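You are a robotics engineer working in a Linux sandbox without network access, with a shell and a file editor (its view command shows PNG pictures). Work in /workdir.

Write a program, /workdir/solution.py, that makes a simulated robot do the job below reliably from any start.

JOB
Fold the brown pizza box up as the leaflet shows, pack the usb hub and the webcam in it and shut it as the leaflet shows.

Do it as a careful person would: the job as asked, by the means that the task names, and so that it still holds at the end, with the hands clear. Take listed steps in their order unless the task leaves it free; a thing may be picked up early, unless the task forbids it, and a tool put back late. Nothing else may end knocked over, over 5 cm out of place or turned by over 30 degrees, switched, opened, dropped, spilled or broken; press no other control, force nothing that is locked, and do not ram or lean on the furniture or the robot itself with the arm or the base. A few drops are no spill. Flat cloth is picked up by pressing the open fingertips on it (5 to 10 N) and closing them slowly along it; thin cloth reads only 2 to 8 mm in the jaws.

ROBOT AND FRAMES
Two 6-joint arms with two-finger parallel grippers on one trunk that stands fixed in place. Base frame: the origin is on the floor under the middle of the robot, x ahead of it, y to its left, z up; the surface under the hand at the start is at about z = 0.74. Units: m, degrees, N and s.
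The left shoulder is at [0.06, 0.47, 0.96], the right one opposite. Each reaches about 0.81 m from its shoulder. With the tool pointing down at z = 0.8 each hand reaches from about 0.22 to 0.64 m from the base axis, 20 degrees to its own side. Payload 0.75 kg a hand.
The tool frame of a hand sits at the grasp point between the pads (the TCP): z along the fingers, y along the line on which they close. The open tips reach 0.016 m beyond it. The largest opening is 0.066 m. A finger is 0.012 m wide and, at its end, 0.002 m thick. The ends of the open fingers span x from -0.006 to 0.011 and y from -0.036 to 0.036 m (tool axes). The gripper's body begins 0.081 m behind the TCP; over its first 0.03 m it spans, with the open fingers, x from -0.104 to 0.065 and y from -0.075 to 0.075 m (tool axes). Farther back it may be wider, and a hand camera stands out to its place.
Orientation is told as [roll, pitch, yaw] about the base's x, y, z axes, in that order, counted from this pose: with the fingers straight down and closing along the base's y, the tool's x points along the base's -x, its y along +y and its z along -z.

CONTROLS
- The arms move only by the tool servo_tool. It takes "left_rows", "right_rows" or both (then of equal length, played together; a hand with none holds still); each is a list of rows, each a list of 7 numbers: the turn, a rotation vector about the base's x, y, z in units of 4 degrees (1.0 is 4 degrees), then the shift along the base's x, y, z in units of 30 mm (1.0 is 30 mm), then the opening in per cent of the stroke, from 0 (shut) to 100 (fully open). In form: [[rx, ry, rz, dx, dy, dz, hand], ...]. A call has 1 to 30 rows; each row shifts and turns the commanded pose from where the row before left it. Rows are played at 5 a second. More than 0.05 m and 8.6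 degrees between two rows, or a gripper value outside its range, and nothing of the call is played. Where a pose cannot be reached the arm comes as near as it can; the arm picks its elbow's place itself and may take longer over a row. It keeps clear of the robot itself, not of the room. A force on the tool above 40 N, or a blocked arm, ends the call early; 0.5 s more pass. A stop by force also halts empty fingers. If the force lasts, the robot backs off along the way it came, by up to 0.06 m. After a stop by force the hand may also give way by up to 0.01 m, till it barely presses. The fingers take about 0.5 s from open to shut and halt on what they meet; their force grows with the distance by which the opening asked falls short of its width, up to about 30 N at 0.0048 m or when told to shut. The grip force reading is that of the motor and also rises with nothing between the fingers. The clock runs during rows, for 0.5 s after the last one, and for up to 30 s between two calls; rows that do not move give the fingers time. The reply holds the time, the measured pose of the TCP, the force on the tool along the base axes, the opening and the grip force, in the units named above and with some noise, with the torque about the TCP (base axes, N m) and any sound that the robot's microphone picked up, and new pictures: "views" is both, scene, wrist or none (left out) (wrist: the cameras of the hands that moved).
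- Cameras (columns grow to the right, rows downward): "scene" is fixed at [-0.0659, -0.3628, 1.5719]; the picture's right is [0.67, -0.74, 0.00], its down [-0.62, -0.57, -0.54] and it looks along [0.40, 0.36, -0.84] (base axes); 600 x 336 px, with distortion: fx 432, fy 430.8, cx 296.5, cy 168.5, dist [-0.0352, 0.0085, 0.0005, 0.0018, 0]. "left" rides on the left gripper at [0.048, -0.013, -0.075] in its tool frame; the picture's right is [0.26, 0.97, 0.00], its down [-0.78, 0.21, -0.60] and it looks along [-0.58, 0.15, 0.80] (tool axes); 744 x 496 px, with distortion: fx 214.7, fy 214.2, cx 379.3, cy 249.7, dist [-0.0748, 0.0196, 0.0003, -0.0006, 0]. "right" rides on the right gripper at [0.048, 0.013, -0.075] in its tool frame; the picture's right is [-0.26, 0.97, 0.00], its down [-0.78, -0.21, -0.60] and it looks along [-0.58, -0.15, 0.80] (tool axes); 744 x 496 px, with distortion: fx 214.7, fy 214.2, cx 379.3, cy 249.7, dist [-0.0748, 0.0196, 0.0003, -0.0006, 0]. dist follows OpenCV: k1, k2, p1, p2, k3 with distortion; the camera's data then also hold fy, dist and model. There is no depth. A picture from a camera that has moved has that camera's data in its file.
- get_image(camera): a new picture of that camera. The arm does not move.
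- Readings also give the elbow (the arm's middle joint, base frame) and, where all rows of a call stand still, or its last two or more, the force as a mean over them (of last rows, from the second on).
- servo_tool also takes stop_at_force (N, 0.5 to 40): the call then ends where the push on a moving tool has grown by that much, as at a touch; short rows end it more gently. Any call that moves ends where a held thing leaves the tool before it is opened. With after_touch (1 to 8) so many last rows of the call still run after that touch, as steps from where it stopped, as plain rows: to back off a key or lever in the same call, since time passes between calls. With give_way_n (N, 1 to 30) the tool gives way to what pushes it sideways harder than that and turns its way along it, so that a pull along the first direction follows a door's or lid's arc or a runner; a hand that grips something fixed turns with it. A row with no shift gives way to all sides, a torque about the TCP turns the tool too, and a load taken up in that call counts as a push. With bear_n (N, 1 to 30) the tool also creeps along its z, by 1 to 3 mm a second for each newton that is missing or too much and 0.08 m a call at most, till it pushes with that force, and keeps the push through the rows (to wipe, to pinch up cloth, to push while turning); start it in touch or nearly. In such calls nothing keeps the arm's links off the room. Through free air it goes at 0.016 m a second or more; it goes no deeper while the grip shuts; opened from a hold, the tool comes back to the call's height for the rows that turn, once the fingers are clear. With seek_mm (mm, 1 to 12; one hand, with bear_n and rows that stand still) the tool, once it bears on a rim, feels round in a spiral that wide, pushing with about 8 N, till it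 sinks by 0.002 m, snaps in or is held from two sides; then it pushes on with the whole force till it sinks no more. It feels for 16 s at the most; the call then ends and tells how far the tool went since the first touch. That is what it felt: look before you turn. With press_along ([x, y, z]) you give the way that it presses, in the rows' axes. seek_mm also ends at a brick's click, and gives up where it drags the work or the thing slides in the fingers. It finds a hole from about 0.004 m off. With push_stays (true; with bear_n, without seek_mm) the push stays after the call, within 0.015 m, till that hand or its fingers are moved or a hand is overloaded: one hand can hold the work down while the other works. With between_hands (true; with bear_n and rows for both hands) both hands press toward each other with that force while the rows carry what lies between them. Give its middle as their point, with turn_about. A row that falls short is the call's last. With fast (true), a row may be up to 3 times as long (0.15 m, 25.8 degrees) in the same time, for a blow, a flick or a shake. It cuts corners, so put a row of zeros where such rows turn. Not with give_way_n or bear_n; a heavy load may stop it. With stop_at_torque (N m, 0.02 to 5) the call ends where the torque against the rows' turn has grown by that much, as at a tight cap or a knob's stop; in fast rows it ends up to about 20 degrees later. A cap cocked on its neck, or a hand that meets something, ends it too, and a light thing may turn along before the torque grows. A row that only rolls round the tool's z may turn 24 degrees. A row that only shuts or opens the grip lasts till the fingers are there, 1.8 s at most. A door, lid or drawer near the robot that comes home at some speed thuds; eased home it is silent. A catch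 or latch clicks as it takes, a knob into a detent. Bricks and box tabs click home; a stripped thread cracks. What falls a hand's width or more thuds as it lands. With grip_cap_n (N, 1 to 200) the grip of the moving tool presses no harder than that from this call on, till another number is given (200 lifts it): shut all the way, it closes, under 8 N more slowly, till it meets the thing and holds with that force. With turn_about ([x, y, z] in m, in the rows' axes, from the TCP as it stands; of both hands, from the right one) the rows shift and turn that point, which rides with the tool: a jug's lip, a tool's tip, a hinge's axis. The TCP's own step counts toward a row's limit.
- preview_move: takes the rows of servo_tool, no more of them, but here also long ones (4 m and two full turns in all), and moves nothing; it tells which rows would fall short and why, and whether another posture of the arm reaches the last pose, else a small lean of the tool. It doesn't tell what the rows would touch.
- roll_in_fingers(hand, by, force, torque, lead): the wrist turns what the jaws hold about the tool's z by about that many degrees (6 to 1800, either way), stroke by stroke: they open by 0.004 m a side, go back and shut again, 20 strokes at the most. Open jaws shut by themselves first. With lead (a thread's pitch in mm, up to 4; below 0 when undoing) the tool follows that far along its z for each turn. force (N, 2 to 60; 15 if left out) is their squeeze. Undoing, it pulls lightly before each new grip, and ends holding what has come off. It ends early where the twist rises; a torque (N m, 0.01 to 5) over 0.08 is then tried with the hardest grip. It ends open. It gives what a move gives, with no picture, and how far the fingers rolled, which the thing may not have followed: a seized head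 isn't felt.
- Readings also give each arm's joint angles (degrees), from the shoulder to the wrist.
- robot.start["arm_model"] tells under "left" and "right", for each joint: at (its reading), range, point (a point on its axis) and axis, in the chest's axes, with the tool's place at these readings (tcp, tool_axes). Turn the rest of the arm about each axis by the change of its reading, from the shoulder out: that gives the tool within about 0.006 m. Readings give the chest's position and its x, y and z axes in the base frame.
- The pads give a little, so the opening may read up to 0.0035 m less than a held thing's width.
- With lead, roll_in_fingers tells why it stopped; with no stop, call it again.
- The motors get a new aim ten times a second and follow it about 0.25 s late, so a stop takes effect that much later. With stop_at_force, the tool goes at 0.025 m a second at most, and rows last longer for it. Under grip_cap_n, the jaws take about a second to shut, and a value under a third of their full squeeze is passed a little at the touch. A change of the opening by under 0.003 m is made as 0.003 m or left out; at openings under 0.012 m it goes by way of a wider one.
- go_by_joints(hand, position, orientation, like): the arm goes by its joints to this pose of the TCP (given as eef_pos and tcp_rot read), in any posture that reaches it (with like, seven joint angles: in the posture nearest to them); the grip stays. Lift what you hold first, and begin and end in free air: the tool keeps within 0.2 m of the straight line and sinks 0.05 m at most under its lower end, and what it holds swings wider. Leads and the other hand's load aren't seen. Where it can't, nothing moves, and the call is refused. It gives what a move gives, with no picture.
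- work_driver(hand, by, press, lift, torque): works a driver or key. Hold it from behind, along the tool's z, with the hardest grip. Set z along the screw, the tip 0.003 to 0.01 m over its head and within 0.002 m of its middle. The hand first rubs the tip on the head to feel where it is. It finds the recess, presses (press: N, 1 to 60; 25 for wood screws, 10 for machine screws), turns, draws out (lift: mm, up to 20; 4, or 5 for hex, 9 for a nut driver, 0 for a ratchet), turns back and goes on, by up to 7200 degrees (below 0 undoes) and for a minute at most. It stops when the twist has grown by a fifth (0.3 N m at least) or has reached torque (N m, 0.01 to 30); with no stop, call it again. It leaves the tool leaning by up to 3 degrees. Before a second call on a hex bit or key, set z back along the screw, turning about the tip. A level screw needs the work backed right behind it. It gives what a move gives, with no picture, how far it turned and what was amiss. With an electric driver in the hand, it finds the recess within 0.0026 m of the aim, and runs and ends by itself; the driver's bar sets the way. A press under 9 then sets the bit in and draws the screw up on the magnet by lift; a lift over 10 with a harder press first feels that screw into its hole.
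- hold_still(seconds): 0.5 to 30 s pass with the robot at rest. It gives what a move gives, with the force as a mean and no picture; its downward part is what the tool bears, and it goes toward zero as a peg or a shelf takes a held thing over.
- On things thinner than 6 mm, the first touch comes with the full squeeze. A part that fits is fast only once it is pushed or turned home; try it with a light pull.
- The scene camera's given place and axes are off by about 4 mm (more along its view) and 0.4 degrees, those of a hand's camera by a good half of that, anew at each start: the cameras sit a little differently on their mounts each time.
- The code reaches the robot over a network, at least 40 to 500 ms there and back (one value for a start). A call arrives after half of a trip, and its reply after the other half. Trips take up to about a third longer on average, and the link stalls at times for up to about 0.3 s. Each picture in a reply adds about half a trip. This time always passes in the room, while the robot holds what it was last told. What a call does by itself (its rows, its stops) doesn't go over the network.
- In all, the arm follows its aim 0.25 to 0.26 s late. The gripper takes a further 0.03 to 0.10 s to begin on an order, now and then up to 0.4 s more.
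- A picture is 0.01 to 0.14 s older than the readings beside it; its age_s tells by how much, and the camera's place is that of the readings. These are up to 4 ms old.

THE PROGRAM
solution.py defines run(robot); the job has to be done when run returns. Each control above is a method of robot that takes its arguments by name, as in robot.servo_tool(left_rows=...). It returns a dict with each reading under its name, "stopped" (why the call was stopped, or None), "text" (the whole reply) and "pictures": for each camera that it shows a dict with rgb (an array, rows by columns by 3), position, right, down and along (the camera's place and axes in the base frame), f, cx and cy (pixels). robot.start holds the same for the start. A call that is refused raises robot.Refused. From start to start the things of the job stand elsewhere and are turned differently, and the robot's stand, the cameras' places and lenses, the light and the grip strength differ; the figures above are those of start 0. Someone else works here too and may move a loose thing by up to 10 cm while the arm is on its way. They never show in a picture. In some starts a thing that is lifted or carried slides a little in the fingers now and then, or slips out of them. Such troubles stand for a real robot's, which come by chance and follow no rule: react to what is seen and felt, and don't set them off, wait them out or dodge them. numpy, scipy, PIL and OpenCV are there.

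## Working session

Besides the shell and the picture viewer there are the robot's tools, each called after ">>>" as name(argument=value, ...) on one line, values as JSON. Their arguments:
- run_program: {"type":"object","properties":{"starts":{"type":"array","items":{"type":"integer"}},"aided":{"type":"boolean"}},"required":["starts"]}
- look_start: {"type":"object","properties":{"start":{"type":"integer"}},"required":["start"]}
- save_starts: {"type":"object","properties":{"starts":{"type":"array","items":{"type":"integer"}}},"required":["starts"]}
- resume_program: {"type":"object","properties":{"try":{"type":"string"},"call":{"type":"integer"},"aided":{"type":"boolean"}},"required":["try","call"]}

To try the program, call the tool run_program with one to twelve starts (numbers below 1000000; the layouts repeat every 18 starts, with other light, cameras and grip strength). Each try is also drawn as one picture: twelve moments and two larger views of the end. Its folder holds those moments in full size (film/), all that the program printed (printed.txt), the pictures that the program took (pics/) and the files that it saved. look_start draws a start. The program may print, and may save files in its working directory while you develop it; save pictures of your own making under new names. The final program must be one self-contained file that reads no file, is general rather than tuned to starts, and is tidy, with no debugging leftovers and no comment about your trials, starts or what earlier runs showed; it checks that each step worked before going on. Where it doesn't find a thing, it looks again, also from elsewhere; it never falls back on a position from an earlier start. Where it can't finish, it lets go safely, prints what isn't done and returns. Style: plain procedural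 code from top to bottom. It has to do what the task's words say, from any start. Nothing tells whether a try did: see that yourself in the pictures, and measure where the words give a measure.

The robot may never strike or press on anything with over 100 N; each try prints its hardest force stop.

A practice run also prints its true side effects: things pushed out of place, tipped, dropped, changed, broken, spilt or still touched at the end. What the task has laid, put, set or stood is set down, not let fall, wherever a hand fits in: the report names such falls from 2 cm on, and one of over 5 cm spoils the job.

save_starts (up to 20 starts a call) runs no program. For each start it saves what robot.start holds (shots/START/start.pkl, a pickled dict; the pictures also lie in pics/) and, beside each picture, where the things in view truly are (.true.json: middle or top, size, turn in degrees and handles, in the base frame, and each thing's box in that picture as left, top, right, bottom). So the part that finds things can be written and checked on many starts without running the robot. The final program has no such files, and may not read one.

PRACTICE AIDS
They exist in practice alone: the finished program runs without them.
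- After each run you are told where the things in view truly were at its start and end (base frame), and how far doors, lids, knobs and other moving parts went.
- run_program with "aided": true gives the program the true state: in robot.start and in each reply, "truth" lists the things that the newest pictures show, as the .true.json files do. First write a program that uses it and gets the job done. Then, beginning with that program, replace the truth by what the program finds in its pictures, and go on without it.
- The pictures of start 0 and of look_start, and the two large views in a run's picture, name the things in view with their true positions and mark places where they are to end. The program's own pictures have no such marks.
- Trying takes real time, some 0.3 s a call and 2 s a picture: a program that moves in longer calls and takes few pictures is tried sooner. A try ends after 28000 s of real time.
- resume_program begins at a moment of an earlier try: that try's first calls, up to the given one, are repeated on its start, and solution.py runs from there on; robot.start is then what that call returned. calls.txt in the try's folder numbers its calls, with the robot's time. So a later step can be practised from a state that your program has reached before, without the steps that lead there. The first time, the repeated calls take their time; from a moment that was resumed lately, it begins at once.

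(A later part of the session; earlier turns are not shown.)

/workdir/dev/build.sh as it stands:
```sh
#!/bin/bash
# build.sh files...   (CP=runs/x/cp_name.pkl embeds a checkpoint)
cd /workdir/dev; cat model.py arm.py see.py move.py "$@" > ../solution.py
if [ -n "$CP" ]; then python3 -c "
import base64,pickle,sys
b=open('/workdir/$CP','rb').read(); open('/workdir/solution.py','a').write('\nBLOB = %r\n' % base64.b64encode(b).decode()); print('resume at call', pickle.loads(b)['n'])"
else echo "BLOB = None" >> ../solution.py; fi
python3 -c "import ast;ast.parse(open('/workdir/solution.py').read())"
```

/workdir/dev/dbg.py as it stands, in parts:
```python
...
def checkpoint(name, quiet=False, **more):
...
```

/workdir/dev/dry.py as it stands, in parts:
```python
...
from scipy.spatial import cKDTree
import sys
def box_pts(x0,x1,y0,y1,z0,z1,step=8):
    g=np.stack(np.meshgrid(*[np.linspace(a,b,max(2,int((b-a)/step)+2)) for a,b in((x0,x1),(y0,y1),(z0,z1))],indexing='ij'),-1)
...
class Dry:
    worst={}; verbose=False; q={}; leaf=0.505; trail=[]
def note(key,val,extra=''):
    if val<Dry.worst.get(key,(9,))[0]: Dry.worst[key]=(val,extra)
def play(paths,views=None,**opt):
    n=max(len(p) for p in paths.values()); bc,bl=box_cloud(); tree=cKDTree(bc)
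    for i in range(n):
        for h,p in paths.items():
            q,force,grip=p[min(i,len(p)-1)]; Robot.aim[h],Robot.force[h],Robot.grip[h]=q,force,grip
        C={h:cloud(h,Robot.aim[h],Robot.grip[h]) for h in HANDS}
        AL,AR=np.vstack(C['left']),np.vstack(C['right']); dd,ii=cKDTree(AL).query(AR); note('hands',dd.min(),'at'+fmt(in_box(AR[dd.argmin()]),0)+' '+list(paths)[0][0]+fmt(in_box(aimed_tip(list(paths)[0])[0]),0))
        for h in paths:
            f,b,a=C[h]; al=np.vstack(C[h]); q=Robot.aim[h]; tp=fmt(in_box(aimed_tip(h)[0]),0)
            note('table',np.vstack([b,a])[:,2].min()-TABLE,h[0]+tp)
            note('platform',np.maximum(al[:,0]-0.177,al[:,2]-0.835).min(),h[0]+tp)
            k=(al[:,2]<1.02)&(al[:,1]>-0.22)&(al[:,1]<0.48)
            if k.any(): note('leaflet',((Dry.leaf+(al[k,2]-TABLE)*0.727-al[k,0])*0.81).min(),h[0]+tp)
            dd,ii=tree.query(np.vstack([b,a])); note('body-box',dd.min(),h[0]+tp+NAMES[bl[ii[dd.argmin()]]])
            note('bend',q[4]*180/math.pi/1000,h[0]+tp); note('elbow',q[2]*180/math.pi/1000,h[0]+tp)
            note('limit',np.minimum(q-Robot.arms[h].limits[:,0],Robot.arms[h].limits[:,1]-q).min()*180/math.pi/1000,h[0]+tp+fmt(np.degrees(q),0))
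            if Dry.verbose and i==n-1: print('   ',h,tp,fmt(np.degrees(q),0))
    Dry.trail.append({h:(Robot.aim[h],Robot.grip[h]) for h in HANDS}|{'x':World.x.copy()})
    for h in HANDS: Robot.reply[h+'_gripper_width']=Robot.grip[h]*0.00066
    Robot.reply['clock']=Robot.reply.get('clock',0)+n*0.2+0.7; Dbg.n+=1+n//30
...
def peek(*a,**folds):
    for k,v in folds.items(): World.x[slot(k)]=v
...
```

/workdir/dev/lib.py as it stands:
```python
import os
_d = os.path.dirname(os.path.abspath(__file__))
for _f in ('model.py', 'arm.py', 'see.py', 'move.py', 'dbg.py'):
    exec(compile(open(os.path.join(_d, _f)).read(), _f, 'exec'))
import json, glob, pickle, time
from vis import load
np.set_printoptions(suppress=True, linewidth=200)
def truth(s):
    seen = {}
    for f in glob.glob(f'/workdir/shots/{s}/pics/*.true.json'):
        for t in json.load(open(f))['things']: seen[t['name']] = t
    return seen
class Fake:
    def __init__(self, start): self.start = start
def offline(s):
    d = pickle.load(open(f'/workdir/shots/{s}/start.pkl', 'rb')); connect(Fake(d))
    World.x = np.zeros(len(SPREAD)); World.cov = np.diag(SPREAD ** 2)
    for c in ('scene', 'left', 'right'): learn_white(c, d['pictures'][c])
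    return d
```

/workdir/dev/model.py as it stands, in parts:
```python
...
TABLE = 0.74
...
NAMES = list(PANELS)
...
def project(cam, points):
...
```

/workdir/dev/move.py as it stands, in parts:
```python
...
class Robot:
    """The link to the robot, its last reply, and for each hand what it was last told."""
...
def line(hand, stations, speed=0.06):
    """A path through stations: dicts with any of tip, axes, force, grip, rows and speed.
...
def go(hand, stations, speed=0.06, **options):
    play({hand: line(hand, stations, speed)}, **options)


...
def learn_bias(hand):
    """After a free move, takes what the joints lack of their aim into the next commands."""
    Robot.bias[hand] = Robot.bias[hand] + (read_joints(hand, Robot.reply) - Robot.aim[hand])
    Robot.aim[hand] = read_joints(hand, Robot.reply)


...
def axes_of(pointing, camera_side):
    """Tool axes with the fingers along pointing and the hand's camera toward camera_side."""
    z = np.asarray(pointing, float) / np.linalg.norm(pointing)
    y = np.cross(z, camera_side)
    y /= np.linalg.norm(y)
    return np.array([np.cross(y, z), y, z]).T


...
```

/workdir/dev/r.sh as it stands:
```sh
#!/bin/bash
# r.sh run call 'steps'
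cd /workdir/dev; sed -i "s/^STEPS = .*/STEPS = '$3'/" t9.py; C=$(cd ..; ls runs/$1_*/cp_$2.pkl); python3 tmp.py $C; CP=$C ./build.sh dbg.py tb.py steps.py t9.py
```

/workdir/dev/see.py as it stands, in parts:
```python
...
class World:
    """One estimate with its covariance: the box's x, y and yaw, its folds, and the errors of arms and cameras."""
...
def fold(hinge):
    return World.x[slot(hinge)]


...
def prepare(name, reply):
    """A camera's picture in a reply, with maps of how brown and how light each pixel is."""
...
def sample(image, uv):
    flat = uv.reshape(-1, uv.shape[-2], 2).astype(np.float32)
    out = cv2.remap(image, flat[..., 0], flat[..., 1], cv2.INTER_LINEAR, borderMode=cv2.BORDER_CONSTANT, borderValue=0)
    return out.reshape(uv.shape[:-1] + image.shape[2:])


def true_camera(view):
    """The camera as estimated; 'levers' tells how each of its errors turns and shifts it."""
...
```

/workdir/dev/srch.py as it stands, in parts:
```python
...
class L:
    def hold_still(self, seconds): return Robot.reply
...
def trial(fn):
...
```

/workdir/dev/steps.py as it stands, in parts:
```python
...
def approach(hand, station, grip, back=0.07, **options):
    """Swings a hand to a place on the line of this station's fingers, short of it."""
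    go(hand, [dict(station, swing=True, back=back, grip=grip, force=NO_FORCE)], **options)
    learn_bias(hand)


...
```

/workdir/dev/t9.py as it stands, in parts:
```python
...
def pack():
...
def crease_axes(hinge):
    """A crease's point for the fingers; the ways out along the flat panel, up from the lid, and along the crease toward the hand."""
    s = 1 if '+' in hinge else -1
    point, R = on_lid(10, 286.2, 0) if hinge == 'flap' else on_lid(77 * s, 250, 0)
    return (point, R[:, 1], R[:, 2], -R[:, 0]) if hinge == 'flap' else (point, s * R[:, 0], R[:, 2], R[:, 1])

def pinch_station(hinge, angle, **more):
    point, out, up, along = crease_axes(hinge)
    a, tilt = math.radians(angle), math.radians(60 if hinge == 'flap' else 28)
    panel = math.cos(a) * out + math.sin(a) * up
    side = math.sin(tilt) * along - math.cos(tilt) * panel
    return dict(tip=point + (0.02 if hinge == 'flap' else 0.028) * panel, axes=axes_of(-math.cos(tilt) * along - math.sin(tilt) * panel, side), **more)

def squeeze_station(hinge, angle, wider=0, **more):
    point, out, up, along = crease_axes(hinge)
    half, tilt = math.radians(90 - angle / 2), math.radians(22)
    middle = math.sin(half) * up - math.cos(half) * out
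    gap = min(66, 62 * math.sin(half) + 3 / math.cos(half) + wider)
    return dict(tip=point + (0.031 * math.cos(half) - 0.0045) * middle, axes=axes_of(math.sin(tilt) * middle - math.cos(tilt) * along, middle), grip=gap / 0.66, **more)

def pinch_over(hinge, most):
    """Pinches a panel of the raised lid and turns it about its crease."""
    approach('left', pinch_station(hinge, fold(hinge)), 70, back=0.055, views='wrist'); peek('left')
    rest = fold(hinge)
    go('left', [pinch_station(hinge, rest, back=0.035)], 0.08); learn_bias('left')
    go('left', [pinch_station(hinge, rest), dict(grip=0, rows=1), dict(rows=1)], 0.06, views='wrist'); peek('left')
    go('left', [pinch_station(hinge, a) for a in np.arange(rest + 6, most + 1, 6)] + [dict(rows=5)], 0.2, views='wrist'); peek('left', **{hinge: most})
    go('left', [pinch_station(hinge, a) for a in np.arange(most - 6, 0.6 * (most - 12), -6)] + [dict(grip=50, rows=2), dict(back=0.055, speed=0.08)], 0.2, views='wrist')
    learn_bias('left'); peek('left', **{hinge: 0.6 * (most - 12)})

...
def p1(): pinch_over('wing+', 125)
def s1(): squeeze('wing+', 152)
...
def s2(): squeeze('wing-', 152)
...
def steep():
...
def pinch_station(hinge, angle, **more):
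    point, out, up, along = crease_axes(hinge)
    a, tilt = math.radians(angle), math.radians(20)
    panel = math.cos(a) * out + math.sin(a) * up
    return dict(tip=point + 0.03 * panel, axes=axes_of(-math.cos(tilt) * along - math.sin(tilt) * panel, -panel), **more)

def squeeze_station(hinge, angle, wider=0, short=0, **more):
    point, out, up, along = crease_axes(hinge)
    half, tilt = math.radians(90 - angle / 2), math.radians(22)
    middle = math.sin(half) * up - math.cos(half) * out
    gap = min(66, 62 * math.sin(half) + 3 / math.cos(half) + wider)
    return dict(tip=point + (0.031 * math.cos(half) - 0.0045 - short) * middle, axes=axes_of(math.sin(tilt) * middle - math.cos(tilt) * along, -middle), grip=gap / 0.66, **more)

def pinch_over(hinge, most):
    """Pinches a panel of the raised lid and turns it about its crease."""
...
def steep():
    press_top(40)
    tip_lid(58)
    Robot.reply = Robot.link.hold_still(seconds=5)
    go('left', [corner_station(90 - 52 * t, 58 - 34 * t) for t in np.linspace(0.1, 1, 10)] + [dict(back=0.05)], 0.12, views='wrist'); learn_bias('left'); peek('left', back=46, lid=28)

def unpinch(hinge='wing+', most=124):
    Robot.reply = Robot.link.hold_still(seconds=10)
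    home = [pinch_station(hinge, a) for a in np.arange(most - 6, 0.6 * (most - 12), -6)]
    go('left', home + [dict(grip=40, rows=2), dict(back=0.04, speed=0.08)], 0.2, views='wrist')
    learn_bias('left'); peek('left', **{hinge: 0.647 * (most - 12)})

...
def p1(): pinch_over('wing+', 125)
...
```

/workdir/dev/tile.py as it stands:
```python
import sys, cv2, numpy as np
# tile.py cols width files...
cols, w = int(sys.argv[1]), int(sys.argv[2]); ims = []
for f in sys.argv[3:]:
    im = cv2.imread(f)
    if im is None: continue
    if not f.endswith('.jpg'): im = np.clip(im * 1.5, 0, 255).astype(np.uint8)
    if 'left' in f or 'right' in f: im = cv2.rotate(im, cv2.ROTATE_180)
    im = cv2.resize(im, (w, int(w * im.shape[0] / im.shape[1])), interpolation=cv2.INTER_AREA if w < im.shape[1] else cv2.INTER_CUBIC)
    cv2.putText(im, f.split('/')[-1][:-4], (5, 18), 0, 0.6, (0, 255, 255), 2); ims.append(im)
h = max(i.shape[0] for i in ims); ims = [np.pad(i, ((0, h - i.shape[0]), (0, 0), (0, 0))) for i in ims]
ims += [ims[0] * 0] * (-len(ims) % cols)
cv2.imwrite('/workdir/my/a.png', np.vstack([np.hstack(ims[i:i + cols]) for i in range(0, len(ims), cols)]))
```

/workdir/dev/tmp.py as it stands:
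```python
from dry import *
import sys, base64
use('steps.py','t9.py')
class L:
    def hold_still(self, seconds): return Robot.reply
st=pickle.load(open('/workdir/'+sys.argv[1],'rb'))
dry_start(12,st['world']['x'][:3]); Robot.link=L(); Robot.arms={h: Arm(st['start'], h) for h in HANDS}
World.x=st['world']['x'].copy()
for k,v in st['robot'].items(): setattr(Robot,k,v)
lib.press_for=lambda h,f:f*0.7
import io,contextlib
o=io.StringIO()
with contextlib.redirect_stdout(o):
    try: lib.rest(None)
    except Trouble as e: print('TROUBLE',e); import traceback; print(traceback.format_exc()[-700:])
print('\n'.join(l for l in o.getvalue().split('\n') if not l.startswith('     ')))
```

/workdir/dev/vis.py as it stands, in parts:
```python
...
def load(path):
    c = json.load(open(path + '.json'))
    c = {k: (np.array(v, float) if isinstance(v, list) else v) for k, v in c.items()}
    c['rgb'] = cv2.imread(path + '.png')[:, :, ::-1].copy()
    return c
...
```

View /workdir/my/a.png

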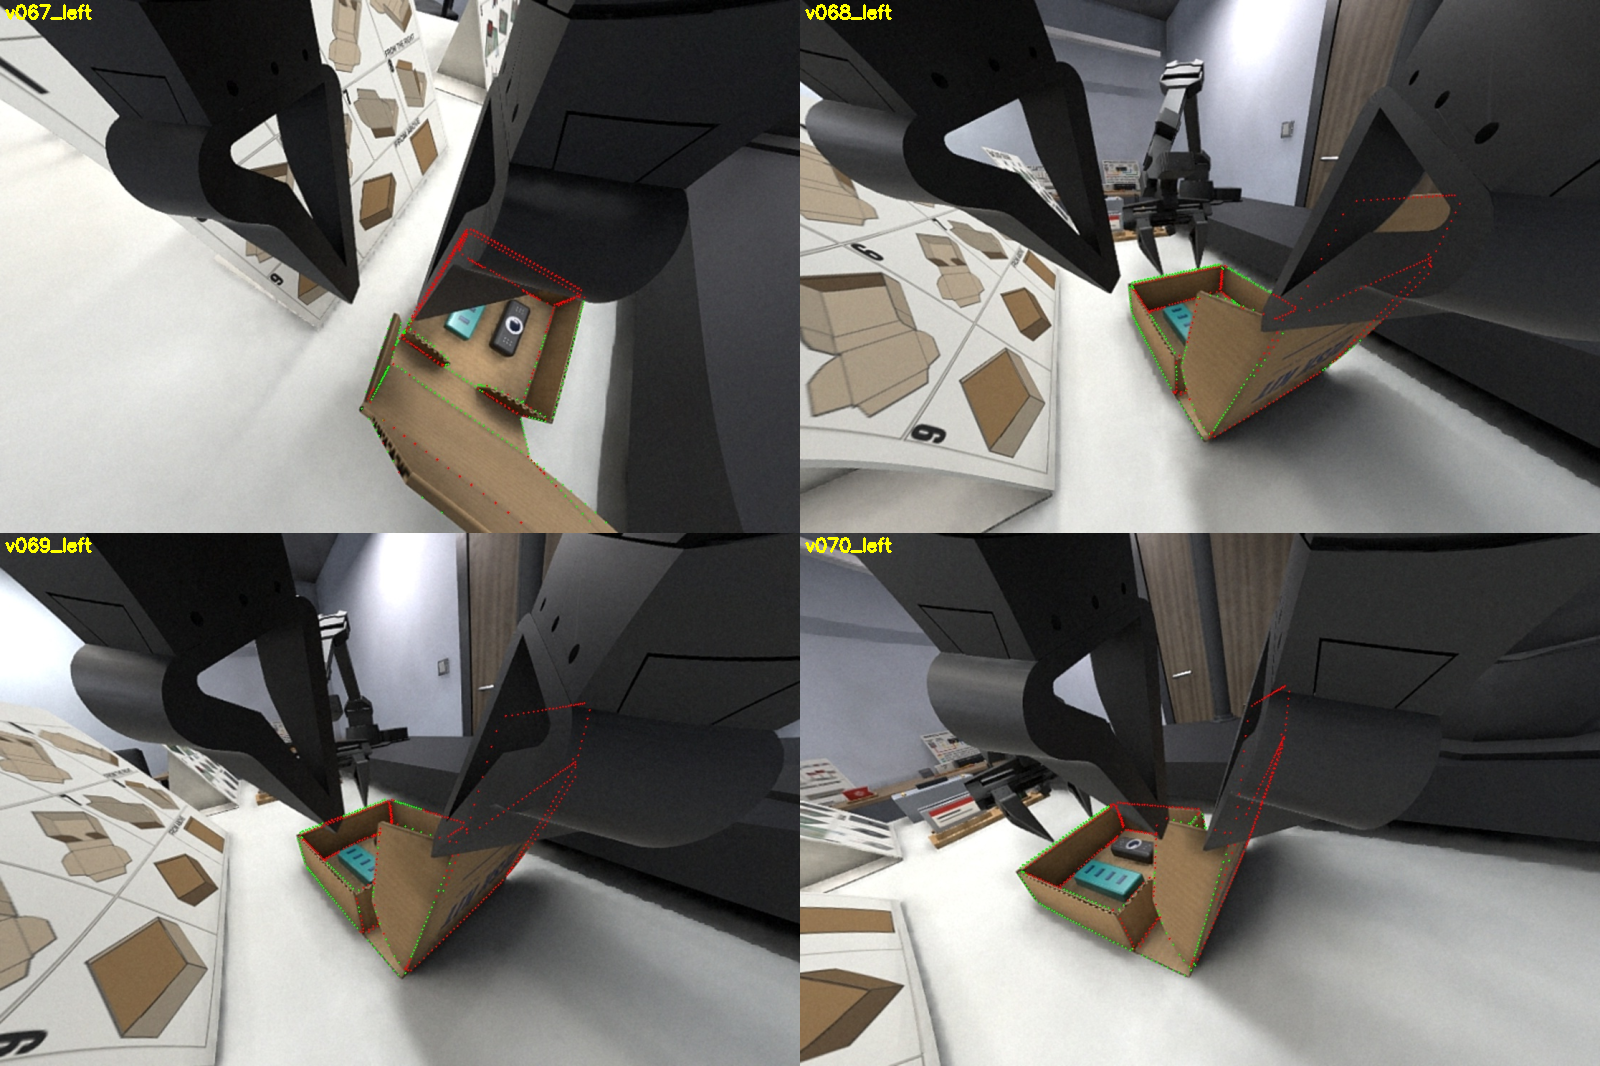

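View /workdir/runs/059_start12/film.png

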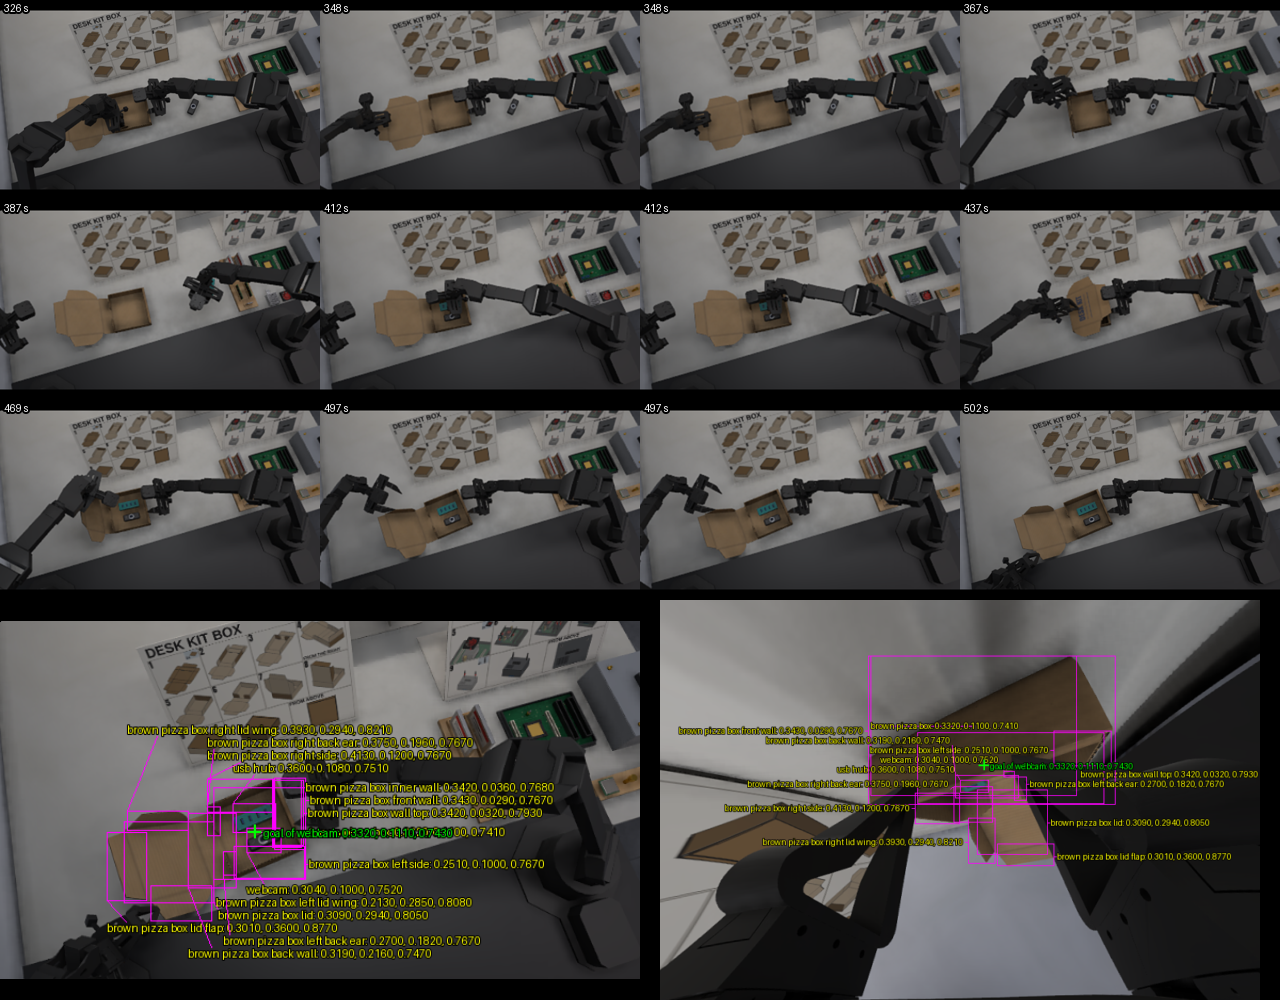

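```bash
cd /workdir/dev; python3 - <<'EOF'
import pickle, numpy as np
L=pickle.load(open('/workdir/runs/059_start12/log.pkl','rb'))['log']
for e in L[-3:]:
    if e['kind']=='move': r=e['reply']; print(e['call'], r['left_joint angles'], r['left_elbow'], r['left_eef_pos'], r['stopped'])
import glob
lo={}
for f in glob.glob('/workdir/runs/0[45]*/log.pkl'):
    for e in pickle.load(open(f,'rb'))['log']:
        if e['kind']=='move' and not e['reply']['stopped']:
            for h in('left','right'):
                r=e['reply']; k=(r[h+'_joint angles'][1], tuple(r[h+'_joint angles']), tuple(r[h+'_elbow']))
                if k<lo.get(h,(99,)): lo[h]=k
print(lo)
EOF
grep -n "def offline" -A12 lib.py
```

```text
154 [1.6, 20.1, 0.0, 89.2, 33.1, 88.1, -139.2] [0.219, 0.466, 1.2209] [0.4496, 0.3497, 0.9618] None
155 [38.4, -49.4, 0.0, 167.0, 17.1, 29.5, -134.3] [-0.0881, 0.5869, 1.1999] [0.1888, 0.3311, 0.8977] stopped in row 12 (left hand): the arm was blocked (upper arm on something outside); the commanded pose is now the measured one
{'left': (-19.7, (3.0, -19.7, 0.0, 122.9, 0.2, 77.2, -66.9), (0.0151, 0.4722, 1.263)), 'right': (5.4, (46.9, 5.4, 0.0, 128.7, -27.5, 42.1, 90.0), (0.12, -0.4061, 1.2531))}
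15:def offline(s):
16-    d = pickle.load(open(f'/workdir/shots/{s}/start.pkl', 'rb')); connect(Fake(d))
17-    World.x = np.zeros(len(SPREAD)); World.cov = np.diag(SPREAD ** 2)
18-    for c in ('scene', 'left', 'right'): learn_white(c, d['pictures'][c])
19-    return d
```

```bash
cd /workdir/dev; python3 - <<'EOF'
s=open('dry.py').read()
s=s.replace("            note('bend',","            if Dry.fingers and h=='left': dd,ii=tree.query(f); ft=min(ft,(dd.min(),NAMES[bl[ii[dd.argmin()]]],tp))\n            note('upper',(q[1]*180/math.pi+30)/1000,h[0]+tp)\n            note('bend',")
s=s.replace("tree=cKDTree(bc)\n    for i","tree=cKDTree(bc); ft=(9,'','')\n    for i")
s=s.replace("    Dry.trail.append(","    if Dry.fingers and 'left' in paths: print('  fingers %.0f %s %s'%(ft[0]*1000,ft[1],ft[2]))\n    Dry.trail.append(")
s=s.replace("worst={}; verbose=False;","worst={}; fingers=bool(os.environ.get('F')); verbose=False;").replace("import sys\n","import sys, os\n",1)
open('dry.py','w').write(s)
s=open('t9.py').read()
s=s.replace("dict(grip=40, rows=2), dict(back=0.04, speed=0.08)]","dict(grip=40, rows=2), dict(back=0.09, speed=0.08)]")
s+='''
def lift_off(): go('left', [dict(back=0.05)], 0.08)

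def squeeze(hinge, most):
    rest, along = fold(hinge), crease_axes(hinge)[3]
    approach('left', squeeze_station(hinge, rest, 20, 0.022, shift=0.095 * along), 100, back=0, views='wrist'); peek('left')
    go('left', [squeeze_station(hinge, rest, 20, 0.022)], 0.1); learn_bias('left')
    arc = [squeeze_station(hinge, a) for a in np.linspace(rest, most, 16)]
    home = [squeeze_station(hinge, a, 0.2 * (most - a)) for a in np.linspace(most, 85, 8)] + [squeeze_station(hinge, 85, 20, 0.022, speed=0.08)]
    go('left', [squeeze_station(hinge, rest, 12, speed=0.05)] + arc[:7], 0.2, views='wrist'); peek('left')
    go('left', arc[7:] + [dict(rows=2)], 0.2, views='wrist'); peek('left', **{hinge: most})
    Robot.reply = Robot.link.hold_still(seconds=10)
    go('left', home, 0.2, views='wrist')
    peek('left', **{hinge: 0.647 * (most - 12)})
    go('left', [dict(shift=0.095 * along)], 0.1); learn_bias('left')
def p2(): pinch_over('wing-', 125)
'''
s=s.replace("approach('left', pinch_station(hinge, fold(hinge)), 70, back=0.055, views='wrist'); peek('left')\n    rest = fold(hinge)\n    go('left', [pinch_station(hinge, rest, back=0.035)], 0.08); learn_bias('left')\n    arc = [pinch_station(hinge, a) for a in np.arange(rest + 6, most + 1, 6)]\n    go(","approach('left', pinch_station(hinge, fold(hinge)), 70, back=0.1, views='wrist'); peek('left')\n    rest = fold(hinge)\n    go('left', [pinch_station(hinge, rest, back=0.035)], 0.08); learn_bias('left')\n    arc = [pinch_station(hinge, a) for a in np.arange(rest + 6, most + 1, 6)]\n    go(")
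open('t9.py','w').write(s)
EOF
F=1 ./r.sh 059 148 'lift_off s1 p2 s2'
```

```text
  fingers 40 wing+ (94 109 215)
lift_off hands 134 table 296 platform 217 leaflet 161 body-box 79 upper 62 bend 96 elbow 52 limit 21 calls 1
  fingers 18 flap (91 141 242)
  fingers 23 wing+ (82 148 152)
  fingers 1 wing+ (61 130 156)
  fingers 1 wing+ (57 131 156)
  fingers 2 lid (52 136 155)
  fingers 23 lid (81 150 171)
s1       hands 157 table 188 platform 191 leaflet 107 body-box 20 upper 48 bend 72 elbow 54 limit 19 calls 7
  fingers 21 flap (-2 139 253)
  fingers 29 wing- (-119 149 185)
  fingers 1 wing- (-107 142 153)
  fingers 1 wing- (-107 139 154)
  fingers 1 wing- (-62 116 159)
p2       hands 54 table 210 platform 60 leaflet 209 body-box 9 [l(-59 118 159)flap] upper -5 [l(-141 162 245)] bend 34 elbow 88 limit 35 calls 12
  fingers 10 flap (-95 140 241)
  fingers 23 wing- (-82 148 152)
  fingers 0 wing- (-65 130 156)
  fingers 1 wing- (-56 132 156)
  fingers 2 lid (-52 136 155)
  fingers 23 lid (-81 150 171)
s2       hands 150 table 188 platform 63 leaflet 244 body-box 19 upper 1 [l(-81 167 245)] bend 24 elbow 108 limit 33 calls 18

resume at call 148
```

```bash
cd /workdir/dev; cat > s4.py <<'EOF'
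import srch
from srch import *
srch.st=pickle.load(open('/workdir/runs/059_start12/cp_free.pkl','rb'))
for box in ((0.355,0.05,0),(0.37,0.06,0),(0.37,0.06,10),(0.385,0.06,15),(0.385,0.03,15),(0.39,0.09,5)):
    def fn():
        World.x[:3]=box
        lib.pack(); checkpoint('pack'); lib.steep(); lib.p1(); lib.s1(); lib.p2(); lib.s2(); checkpoint('all')
    print(box); print('\n'.join(l for l in trial(fn).split('\n') if 'held' not in l))
EOF
python3 s4.py
```

```text
(0.355, 0.05, 0)
pack     hands 238 table 67 platform 46 leaflet 95 body-box 20 upper 37 bend 28 elbow 54 limit 13 calls 16
all      hands 66 table 44 platform 58 leaflet 32 body-box 5 [l(-0 163 150)flap] upper 3 [l(-141 175 241)] bend 19 elbow 39 limit 16 calls 44
(0.37, 0.06, 0)
pack     hands 229 table 67 platform 46 leaflet 83 body-box 20 upper 37 bend 28 elbow 44 limit 8 calls 16
all      hands 66 table 44 platform 65 leaflet 20 body-box 5 [l(-0 163 150)flap] upper 2 [l(-141 175 241)] bend 20 elbow 30 limit 12 calls 44
(0.37, 0.06, 10)
pack     hands 232 table 67 platform 46 leaflet 77 body-box 20 upper 37 bend 28 elbow 35 limit 5 [r(27 -5 7)(54 65 39 12 65 -52)] calls 16
all      hands 66 table 44 platform 51 leaflet 49 body-box 5 [l(-0 163 150)flap] upper 1 [l(-82 182 241)] bend 13 [l(-82 156 149)] elbow 55 limit 20 calls 44
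(0.385, 0.06, 15)
TROUBLE the right hand cannot reach [0.412 0.062 0.822]
(0.385, 0.03, 15)
pack     hands 261 table 67 platform 46 leaflet 64 body-box 20 upper 37 bend 28 elbow 42 limit 8 calls 16
all      hands 66 table 44 platform 41 leaflet 52 body-box 5 [l(-0 163 150)flap] upper 8 [l(-82 182 241)] bend 13 [l(-82 156 149)] elbow 49 limit 21 calls 44
(0.39, 0.09, 5)
TROUBLE the right hand cannot reach [0.417 0.087 0.822]
```

```bash
cd /workdir/runs/057_start12; ls v*right.jpg; python3 ../../dev/tile.py 2 800 ../059_start12/v060_right.jpg ../059_start12/film/11_502s.png
```

```text
v086_right.jpg
v087_right.jpg
v088_right.jpg
v089_right.jpg
v090_right.jpg
v091_right.jpg
v092_right.jpg
v093_right.jpg
v094_right.jpg
```

View /workdir/my/a.png

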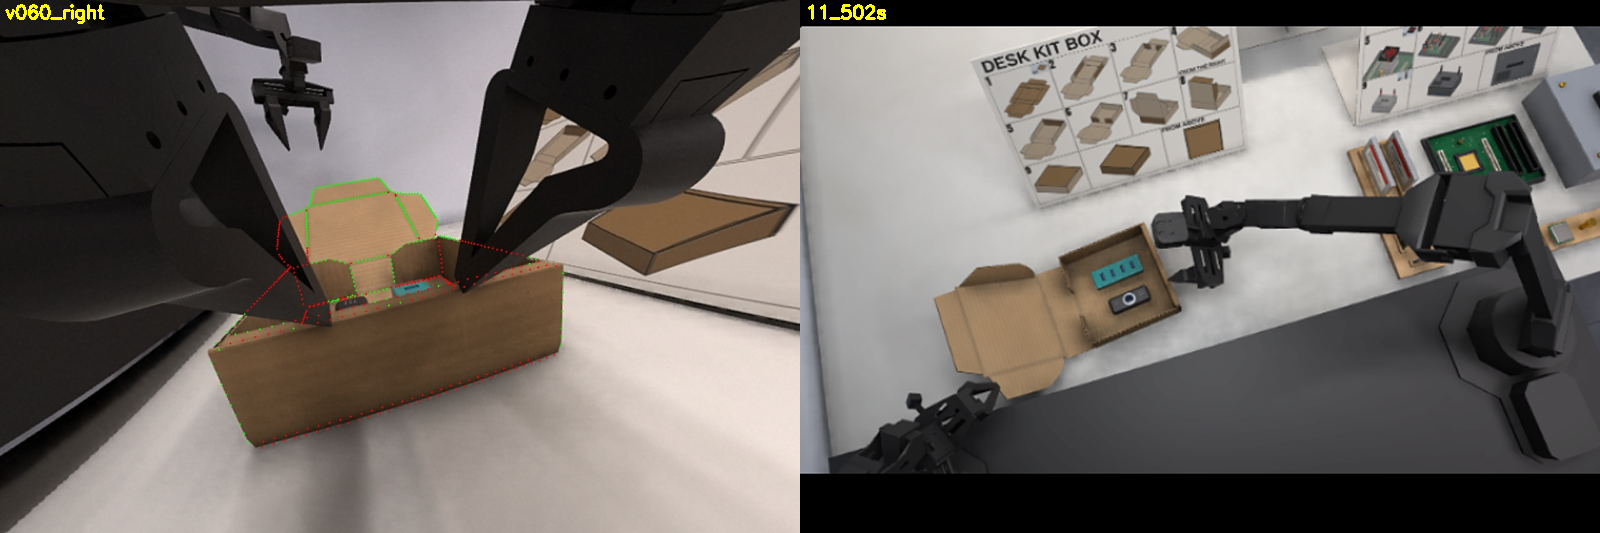

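```bash
cd /workdir/dev; cat > s5.py <<'EOF'
from lib import *
ims=[]
for s in range(18):
    d=offline(s); v=prepare('scene',d)
    x,y=np.mgrid[0.75:0:-0.003,0.9:-0.5:-0.003]
    im=sample(v['rgb'],project(true_camera(v),np.stack([x,y,np.full_like(x,TABLE)],-1)))
    im=np.clip(im[:,:,::-1]*1.5,0,255).astype(np.uint8).copy()
    for yy in (0.5,0.6,0.7): cv2.line(im,(int((0.9-yy)/0.003),0),(int((0.9-yy)/0.003),250),(0,0,255) if yy==0.6 else (0,200,0),1)
    cv2.putText(im,str(s),(5,20),0,0.7,(0,255,255),2); ims.append(im)
ims+= [np.zeros_like(ims[0])]*2
cv2.imwrite('/workdir/my/a.png',np.vstack([np.hstack(ims[i:i+4]) for i in range(0,20,4)]))
EOF
python3 s5.py
```

```text
(no output)
```

View /workdir/my/a.png

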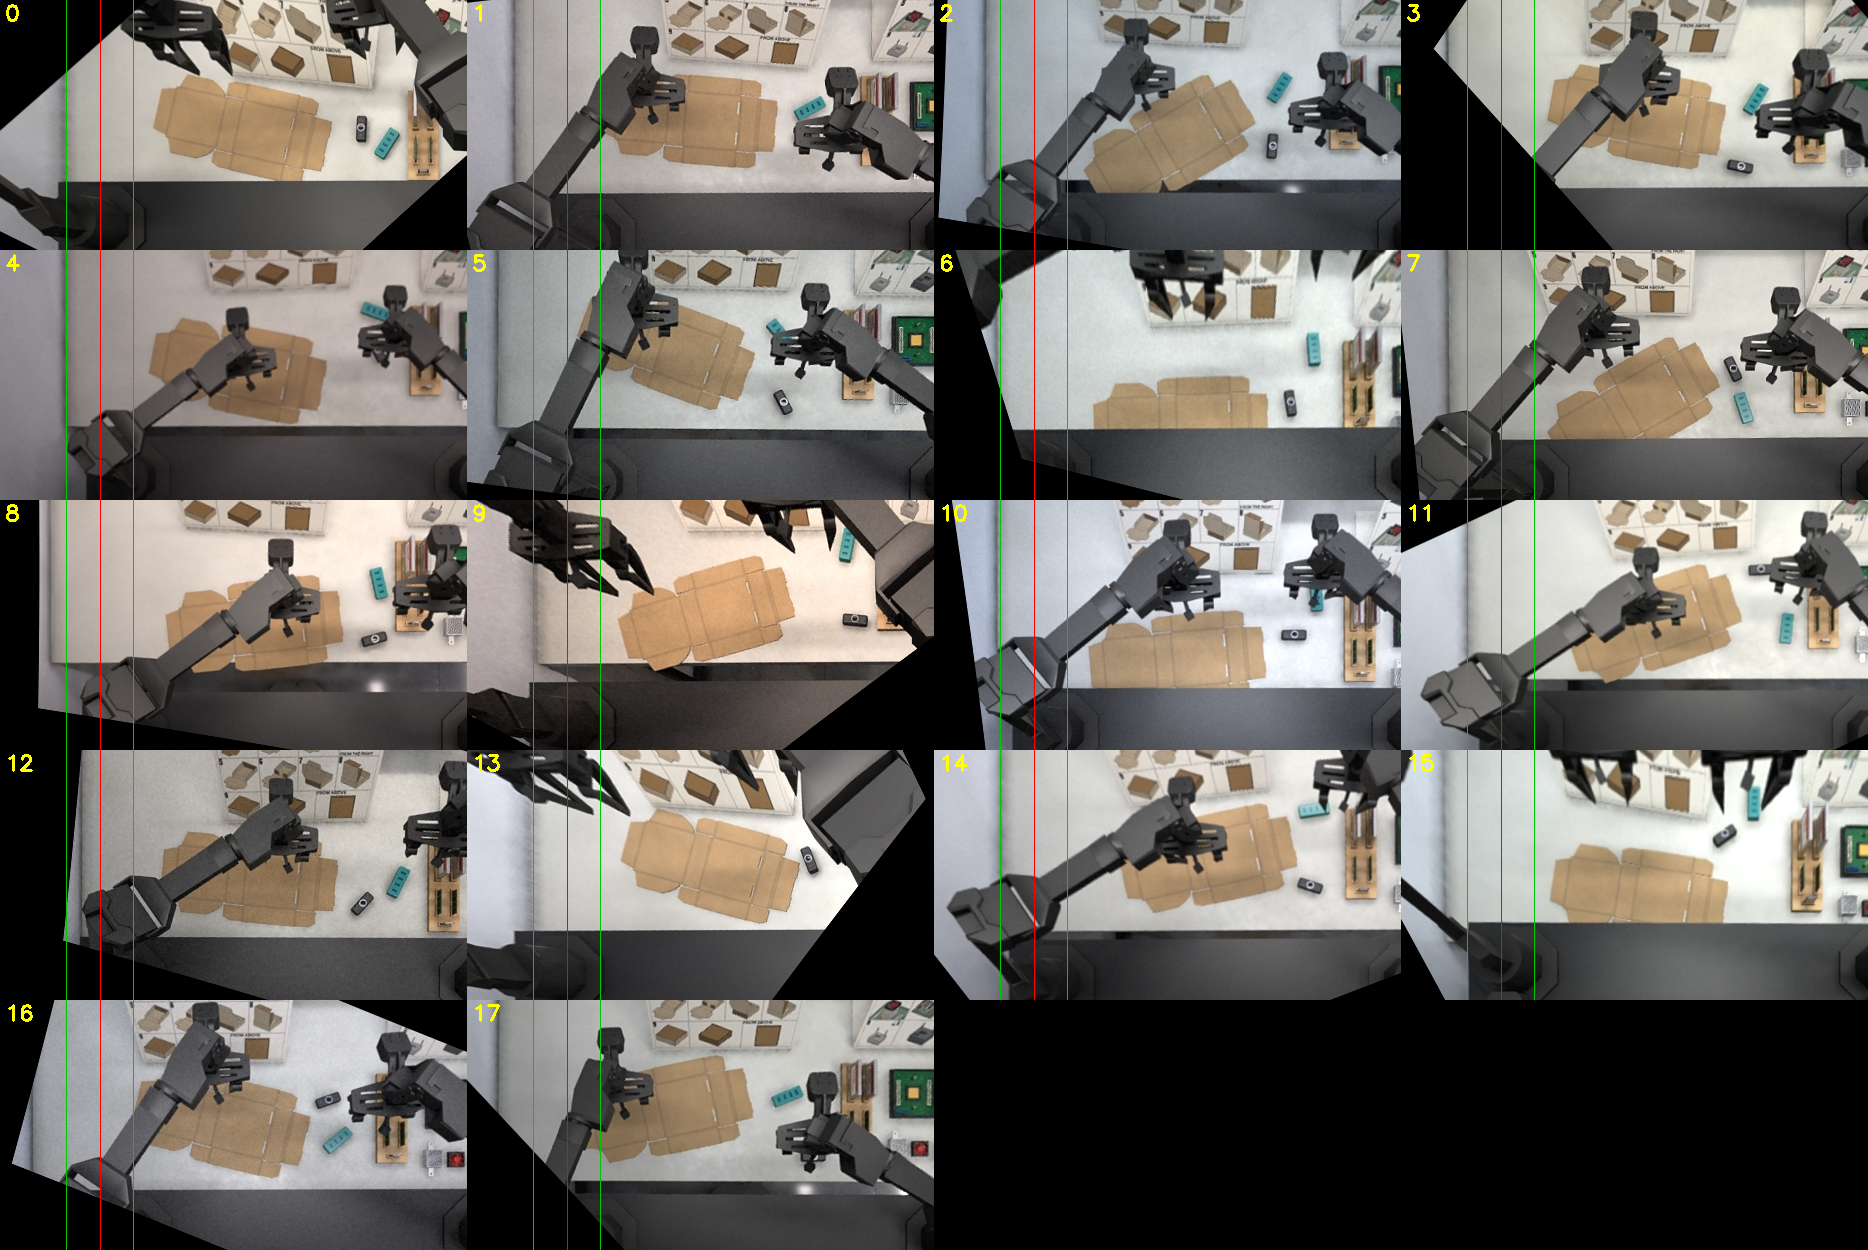

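```bash
cd /workdir/dev; ./r.sh 059 148 'lift_off s1'
```

```text
lift_off hands 134 table 296 platform 217 leaflet 161 body-box 79 upper 62 bend 96 elbow 52 limit 21 calls 1
s1       hands 157 table 188 platform 191 leaflet 107 body-box 20 upper 48 bend 72 elbow 54 limit 19 calls 7

resume at call 148
```

>>> resume_program(try="059_start12", call=148, aided=true)

```text
start 12: the program ran to its end; ended at 502 s after 9 calls; force stops 0; side effects: kit front is still touched; picture: runs/060_start12/film.png
truly, at the start (base frame, m): brown pizza box middle [0.358, 0.087, 0.741], turned -5.0 degrees; usb hub middle [0.35, -0.286, 0.748], turned -26.0 degrees; brown pizza box inside top [0.358, 0.088, 0.743], turned -5.0 degrees; webcam middle [0.286, -0.18, 0.749], turned -42.0 degrees; brown pizza box front wall middle [0.349, -0.02, 0.741], turned to -0.0 degrees (shut 90.0, open 0.0); brown pizza box left side middle [0.251, 0.096, 0.741], turned to -0.0 degrees (shut 90.0, open 0.0); brown pizza box wall top middle [0.346, -0.049, 0.741], turned to -0.0 degrees (shut 90.0, open 0.0); brown pizza box right side middle [0.465, 0.077, 0.741], turned to -0.0 degrees (shut 90.0, open 0.0); brown pizza box left front ear middle [0.242, -0.011, 0.741], turned to -0.0 degrees (shut 90.0, open 0.0); brown pizza box inner wall middle [0.344, -0.077, 0.741], turned to -0.0 degrees (shut 90.0, open 0.0); brown pizza box back wall middle [0.368, 0.194, 0.741], turned to -0.0 degrees (shut 90.0, open 0.0); brown pizza box right front ear middle [0.455, -0.03, 0.741], turned to -0.0 degrees (shut 90.0, open 0.0); brown pizza box left back ear middle [0.261, 0.202, 0.741], turned to 0.0 degrees (shut 90.0, open 0.0); brown pizza box right back ear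 middle [0.474, 0.184, 0.741], turned to 0.0 degrees (shut 90.0, open 0.0); hard disk middle [0.405, -0.398, 0.789], turned -90.0 degrees; leaflet middle [0.625, 0.015, 0.873], turned -89.0 degrees
truly, at the end (base frame, m): brown pizza box middle [0.335, 0.109, 0.741], turned 5.0 degrees; usb hub middle [0.364, 0.106, 0.751], turned 94.0 degrees; brown pizza box inside top [0.335, 0.111, 0.743], turned 5.0 degrees; webcam middle [0.307, 0.1, 0.752], turned -85.0 degrees; brown pizza box wall top middle [0.342, 0.031, 0.793], turned to 81.5 degrees (shut 90.0, open 0.0); brown pizza box front wall middle [0.342, 0.028, 0.767], turned to 89.5 degrees (shut 90.0, open 0.0); brown pizza box inner wall middle [0.341, 0.035, 0.768], turned to 97.6 degrees (shut 90.0, open 0.0); brown pizza box lid flap middle [0.324, 0.252, 0.951], turned to 11.5 degrees (shut 90.0, open 0.0); brown pizza box left side middle [0.254, 0.103, 0.767], turned to 89.0 degrees (shut 90.0, open 0.0); brown pizza box right side middle [0.417, 0.116, 0.767], turned to 89.9 degrees (shut 90.0, open 0.0); brown pizza box right lid wing middle [0.408, 0.228, 0.861], turned to 74.7 degrees (shut 90.0, open 0.0); brown pizza box lid middle [0.325, 0.239, 0.854], turned to 32.2 degrees (shut 90.0, open 0.0); brown pizza box left back ear middle [0.276, 0.184, 0.767], turned to 88.1 degrees (shut 90.0, open 0.0); brown pizza box right back ear middle [0.382, 0.193, 0.767], turned to 86.9 degrees (shut 90.0, open 0.0); brown pizza box back wall middle [0.327, 0.208, 0.76], turned to 47.4 degrees (shut 90.0, open 0.0); brown pizza box left lid wing middle [0.228, 0.231, 0.858], turned to 0.1 degrees (shut 90.0, open 0.0)
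truly, parts that move: brown pizza box front wall turns from 90 (shut) to 0 (open) degrees: -0 at the start, -0 to 90.5 on the way, 89.5 at the end; brown pizza box left side turns from 90 (shut) to 0 (open) degrees: -0 at the start, -0 to 89.1 on the way, 89 at the end; brown pizza box wall top turns from 90 (shut) to 0 (open) degrees: -0 at the start, -0 to 81.5 on the way, 81.5 at the end; brown pizza box right side turns from 90 (shut) to 0 (open) degrees: -0 at the start, -0 to 90 on the way, 89.9 at the end; brown pizza box left front ear turns from 90 (shut) to 0 (open) degrees: -0 at the start, -0 to 90 on the way, 90 at the end; brown pizza box inner wall turns from 90 (shut) to 0 (open) degrees: -0 at the start, -0 to 97.7 on the way, 97.6 at the end; brown pizza box back wall turns from 90 (shut) to 0 (open) degrees: -0 at the start, -0 to 90.5 on the way, 47.4 at the end; brown pizza box right front ear turns from 90 (shut) to 0 (open) degrees: -0 at the start, -0 to -0 on the way, -0 at the end
== checkpoint lift_off at call 149
  #150 look 68 l 154/452 box (348 102 -2) T  front 90 top 82 inner 98 back 47 lid 31 flap 12 side+ 90 bear+ 87 wing+ 74 side- 89 bear- 88
  #152 look 69 l 103/420 box (346 103 -1) T  lid 33 wing+ 94
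  #154 look 70 l 145/547 box (341 107 2) T  back 38 lid 46 wing+ 124
  #156 look 71 l 133/435 box (336 109 5) T  back 47 lid 32 wing+ 75
== checkpoint s1 at call 157
```

```bash
cd /workdir/runs/060_start12; python3 ../../dev/tile.py 2 800 v069_left.jpg v070_left.jpg; cd ../../dev; python3 rd.py 060 150 157 | cut -c1-220
```

```text
150 478s l (80 169 242) miss (-2 1 -3) lean (15 29) w 66 gf 0 F (11 -2 1) cmd (0 0 0) 
   look 68 (348 102 -2) {'top': 82, 'front': 90, 'inner': 98, 'flap': 12, 'side-': 89, 'side+': 90, 'wing+': 74, 'lid': 31, 'bear-': 88, 'bear+': 87, 'back': 47}
151 480s l (80 150 153) miss (-2 3 0) lean (15 29) w 66 gf 0 F (1 -0 3) cmd (0 0 0) 
152 482s l (62 130 155) miss (1 0 -1) lean (19 26) w 41 gf 0 F (-7 3 -0) cmd (0 0 0) 
   look 69 (346 103 -1) {'top': 82, 'front': 90, 'inner': 98, 'wing+': 94, 'flap': 12, 'lid': 33, 'side-': 89, 'side+': 90, 'bear+': 87, 'back': 48, 'bear-': 88}
153 486s l (58 134 154) miss (1 1 -1) lean (22 18) w 18 gf 4 F (2 0 1) cmd (0 0 0) STOP
154 486s l (59 133 148) miss (2 1 -6) lean (21 18) w 18 gf 5 F (10 -3 1) cmd (0 0 0) 
   look 70 (341 107 2) {'top': 82, 'front': 90, 'inner': 98, 'wing+': 124, 'flap': 12, 'lid': 46, 'side-': 89, 'side+': 90, 'bear+': 87, 'back': 38, 'bear-': 88}
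156 500s l (96 134 151) miss (-2 1 -2) lean (17 28) w 64 gf 0 F (-9 2 -1) cmd (0 0 0) 
   look 71 (336 109 5) {'top': 82, 'front': 90, 'inner': 98, 'wing+': 75, 'flap': 12, 'lid': 32, 'side-': 89, 'side+': 90, 'bear+': 87, 'back': 47, 'bear-': 88}
157 502s l (111 145 243) miss (-1 -2 -3) lean (18 27) w 64 gf 0 F (0 0 -5) cmd (0 0 0) 
```

View /workdir/my/a.png

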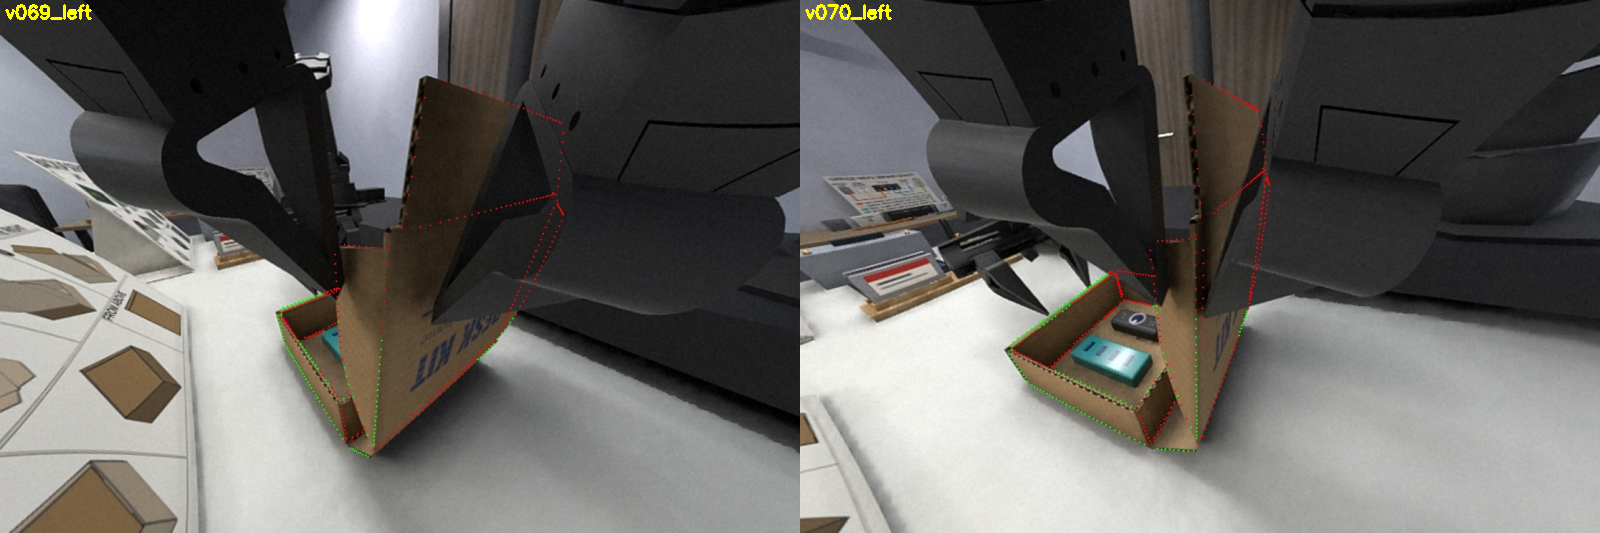

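```bash
cd /workdir/dev; cat >> t9.py <<'EOF'

def squeeze_station(hinge, angle, wider=0, short=0, **more):
    point, out, up, along = crease_axes(hinge)
    half, tilt = math.radians(90 - angle / 2), math.radians(22)
    middle = math.sin(half) * up - math.cos(half) * out
    gap = min(66, 70 * math.sin(half) + 3 / math.cos(half) + wider)
    return dict(tip=point + (0.035 * math.cos(half) - 0.0045 - short) * middle, axes=axes_of(math.sin(tilt) * middle - math.cos(tilt) * along, -middle), grip=gap / 0.66, **more)

def sq():
    hinge, most = 'wing+', 170
    rest, along = fold(hinge), crease_axes(hinge)[3]
    go('left', [squeeze_station(hinge, rest, 20, 0.022)], 0.1); learn_bias('left')
    arc = [squeeze_station(hinge, a) for a in np.linspace(rest, most, 10)]
    home = [squeeze_station(hinge, a, 0.2 * (most - a)) for a in np.linspace(most, 85, 8)] + [squeeze_station(hinge, 85, 20, 0.022, speed=0.08)]
    go('left', [squeeze_station(hinge, rest, 12, speed=0.05)], 0.2, views='wrist'); peek('left')
    go('left', arc + [dict(rows=2)], 0.3, views='wrist'); peek('left', **{hinge: most})
    Robot.reply = Robot.link.hold_still(seconds=3)
    go('left', home, 0.2, views='wrist')
    peek('left', **{hinge: 0.647 * (most - 12)})
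    go('left', [dict(shift=0.095 * along)], 0.1); learn_bias('left')
EOF
./r.sh 060 150 'sq'
```

```text
sq       hands 162 table 189 platform 187 leaflet 109 body-box 18 upper 48 bend 72 elbow 82 limit 13 calls 5

resume at call 150
```

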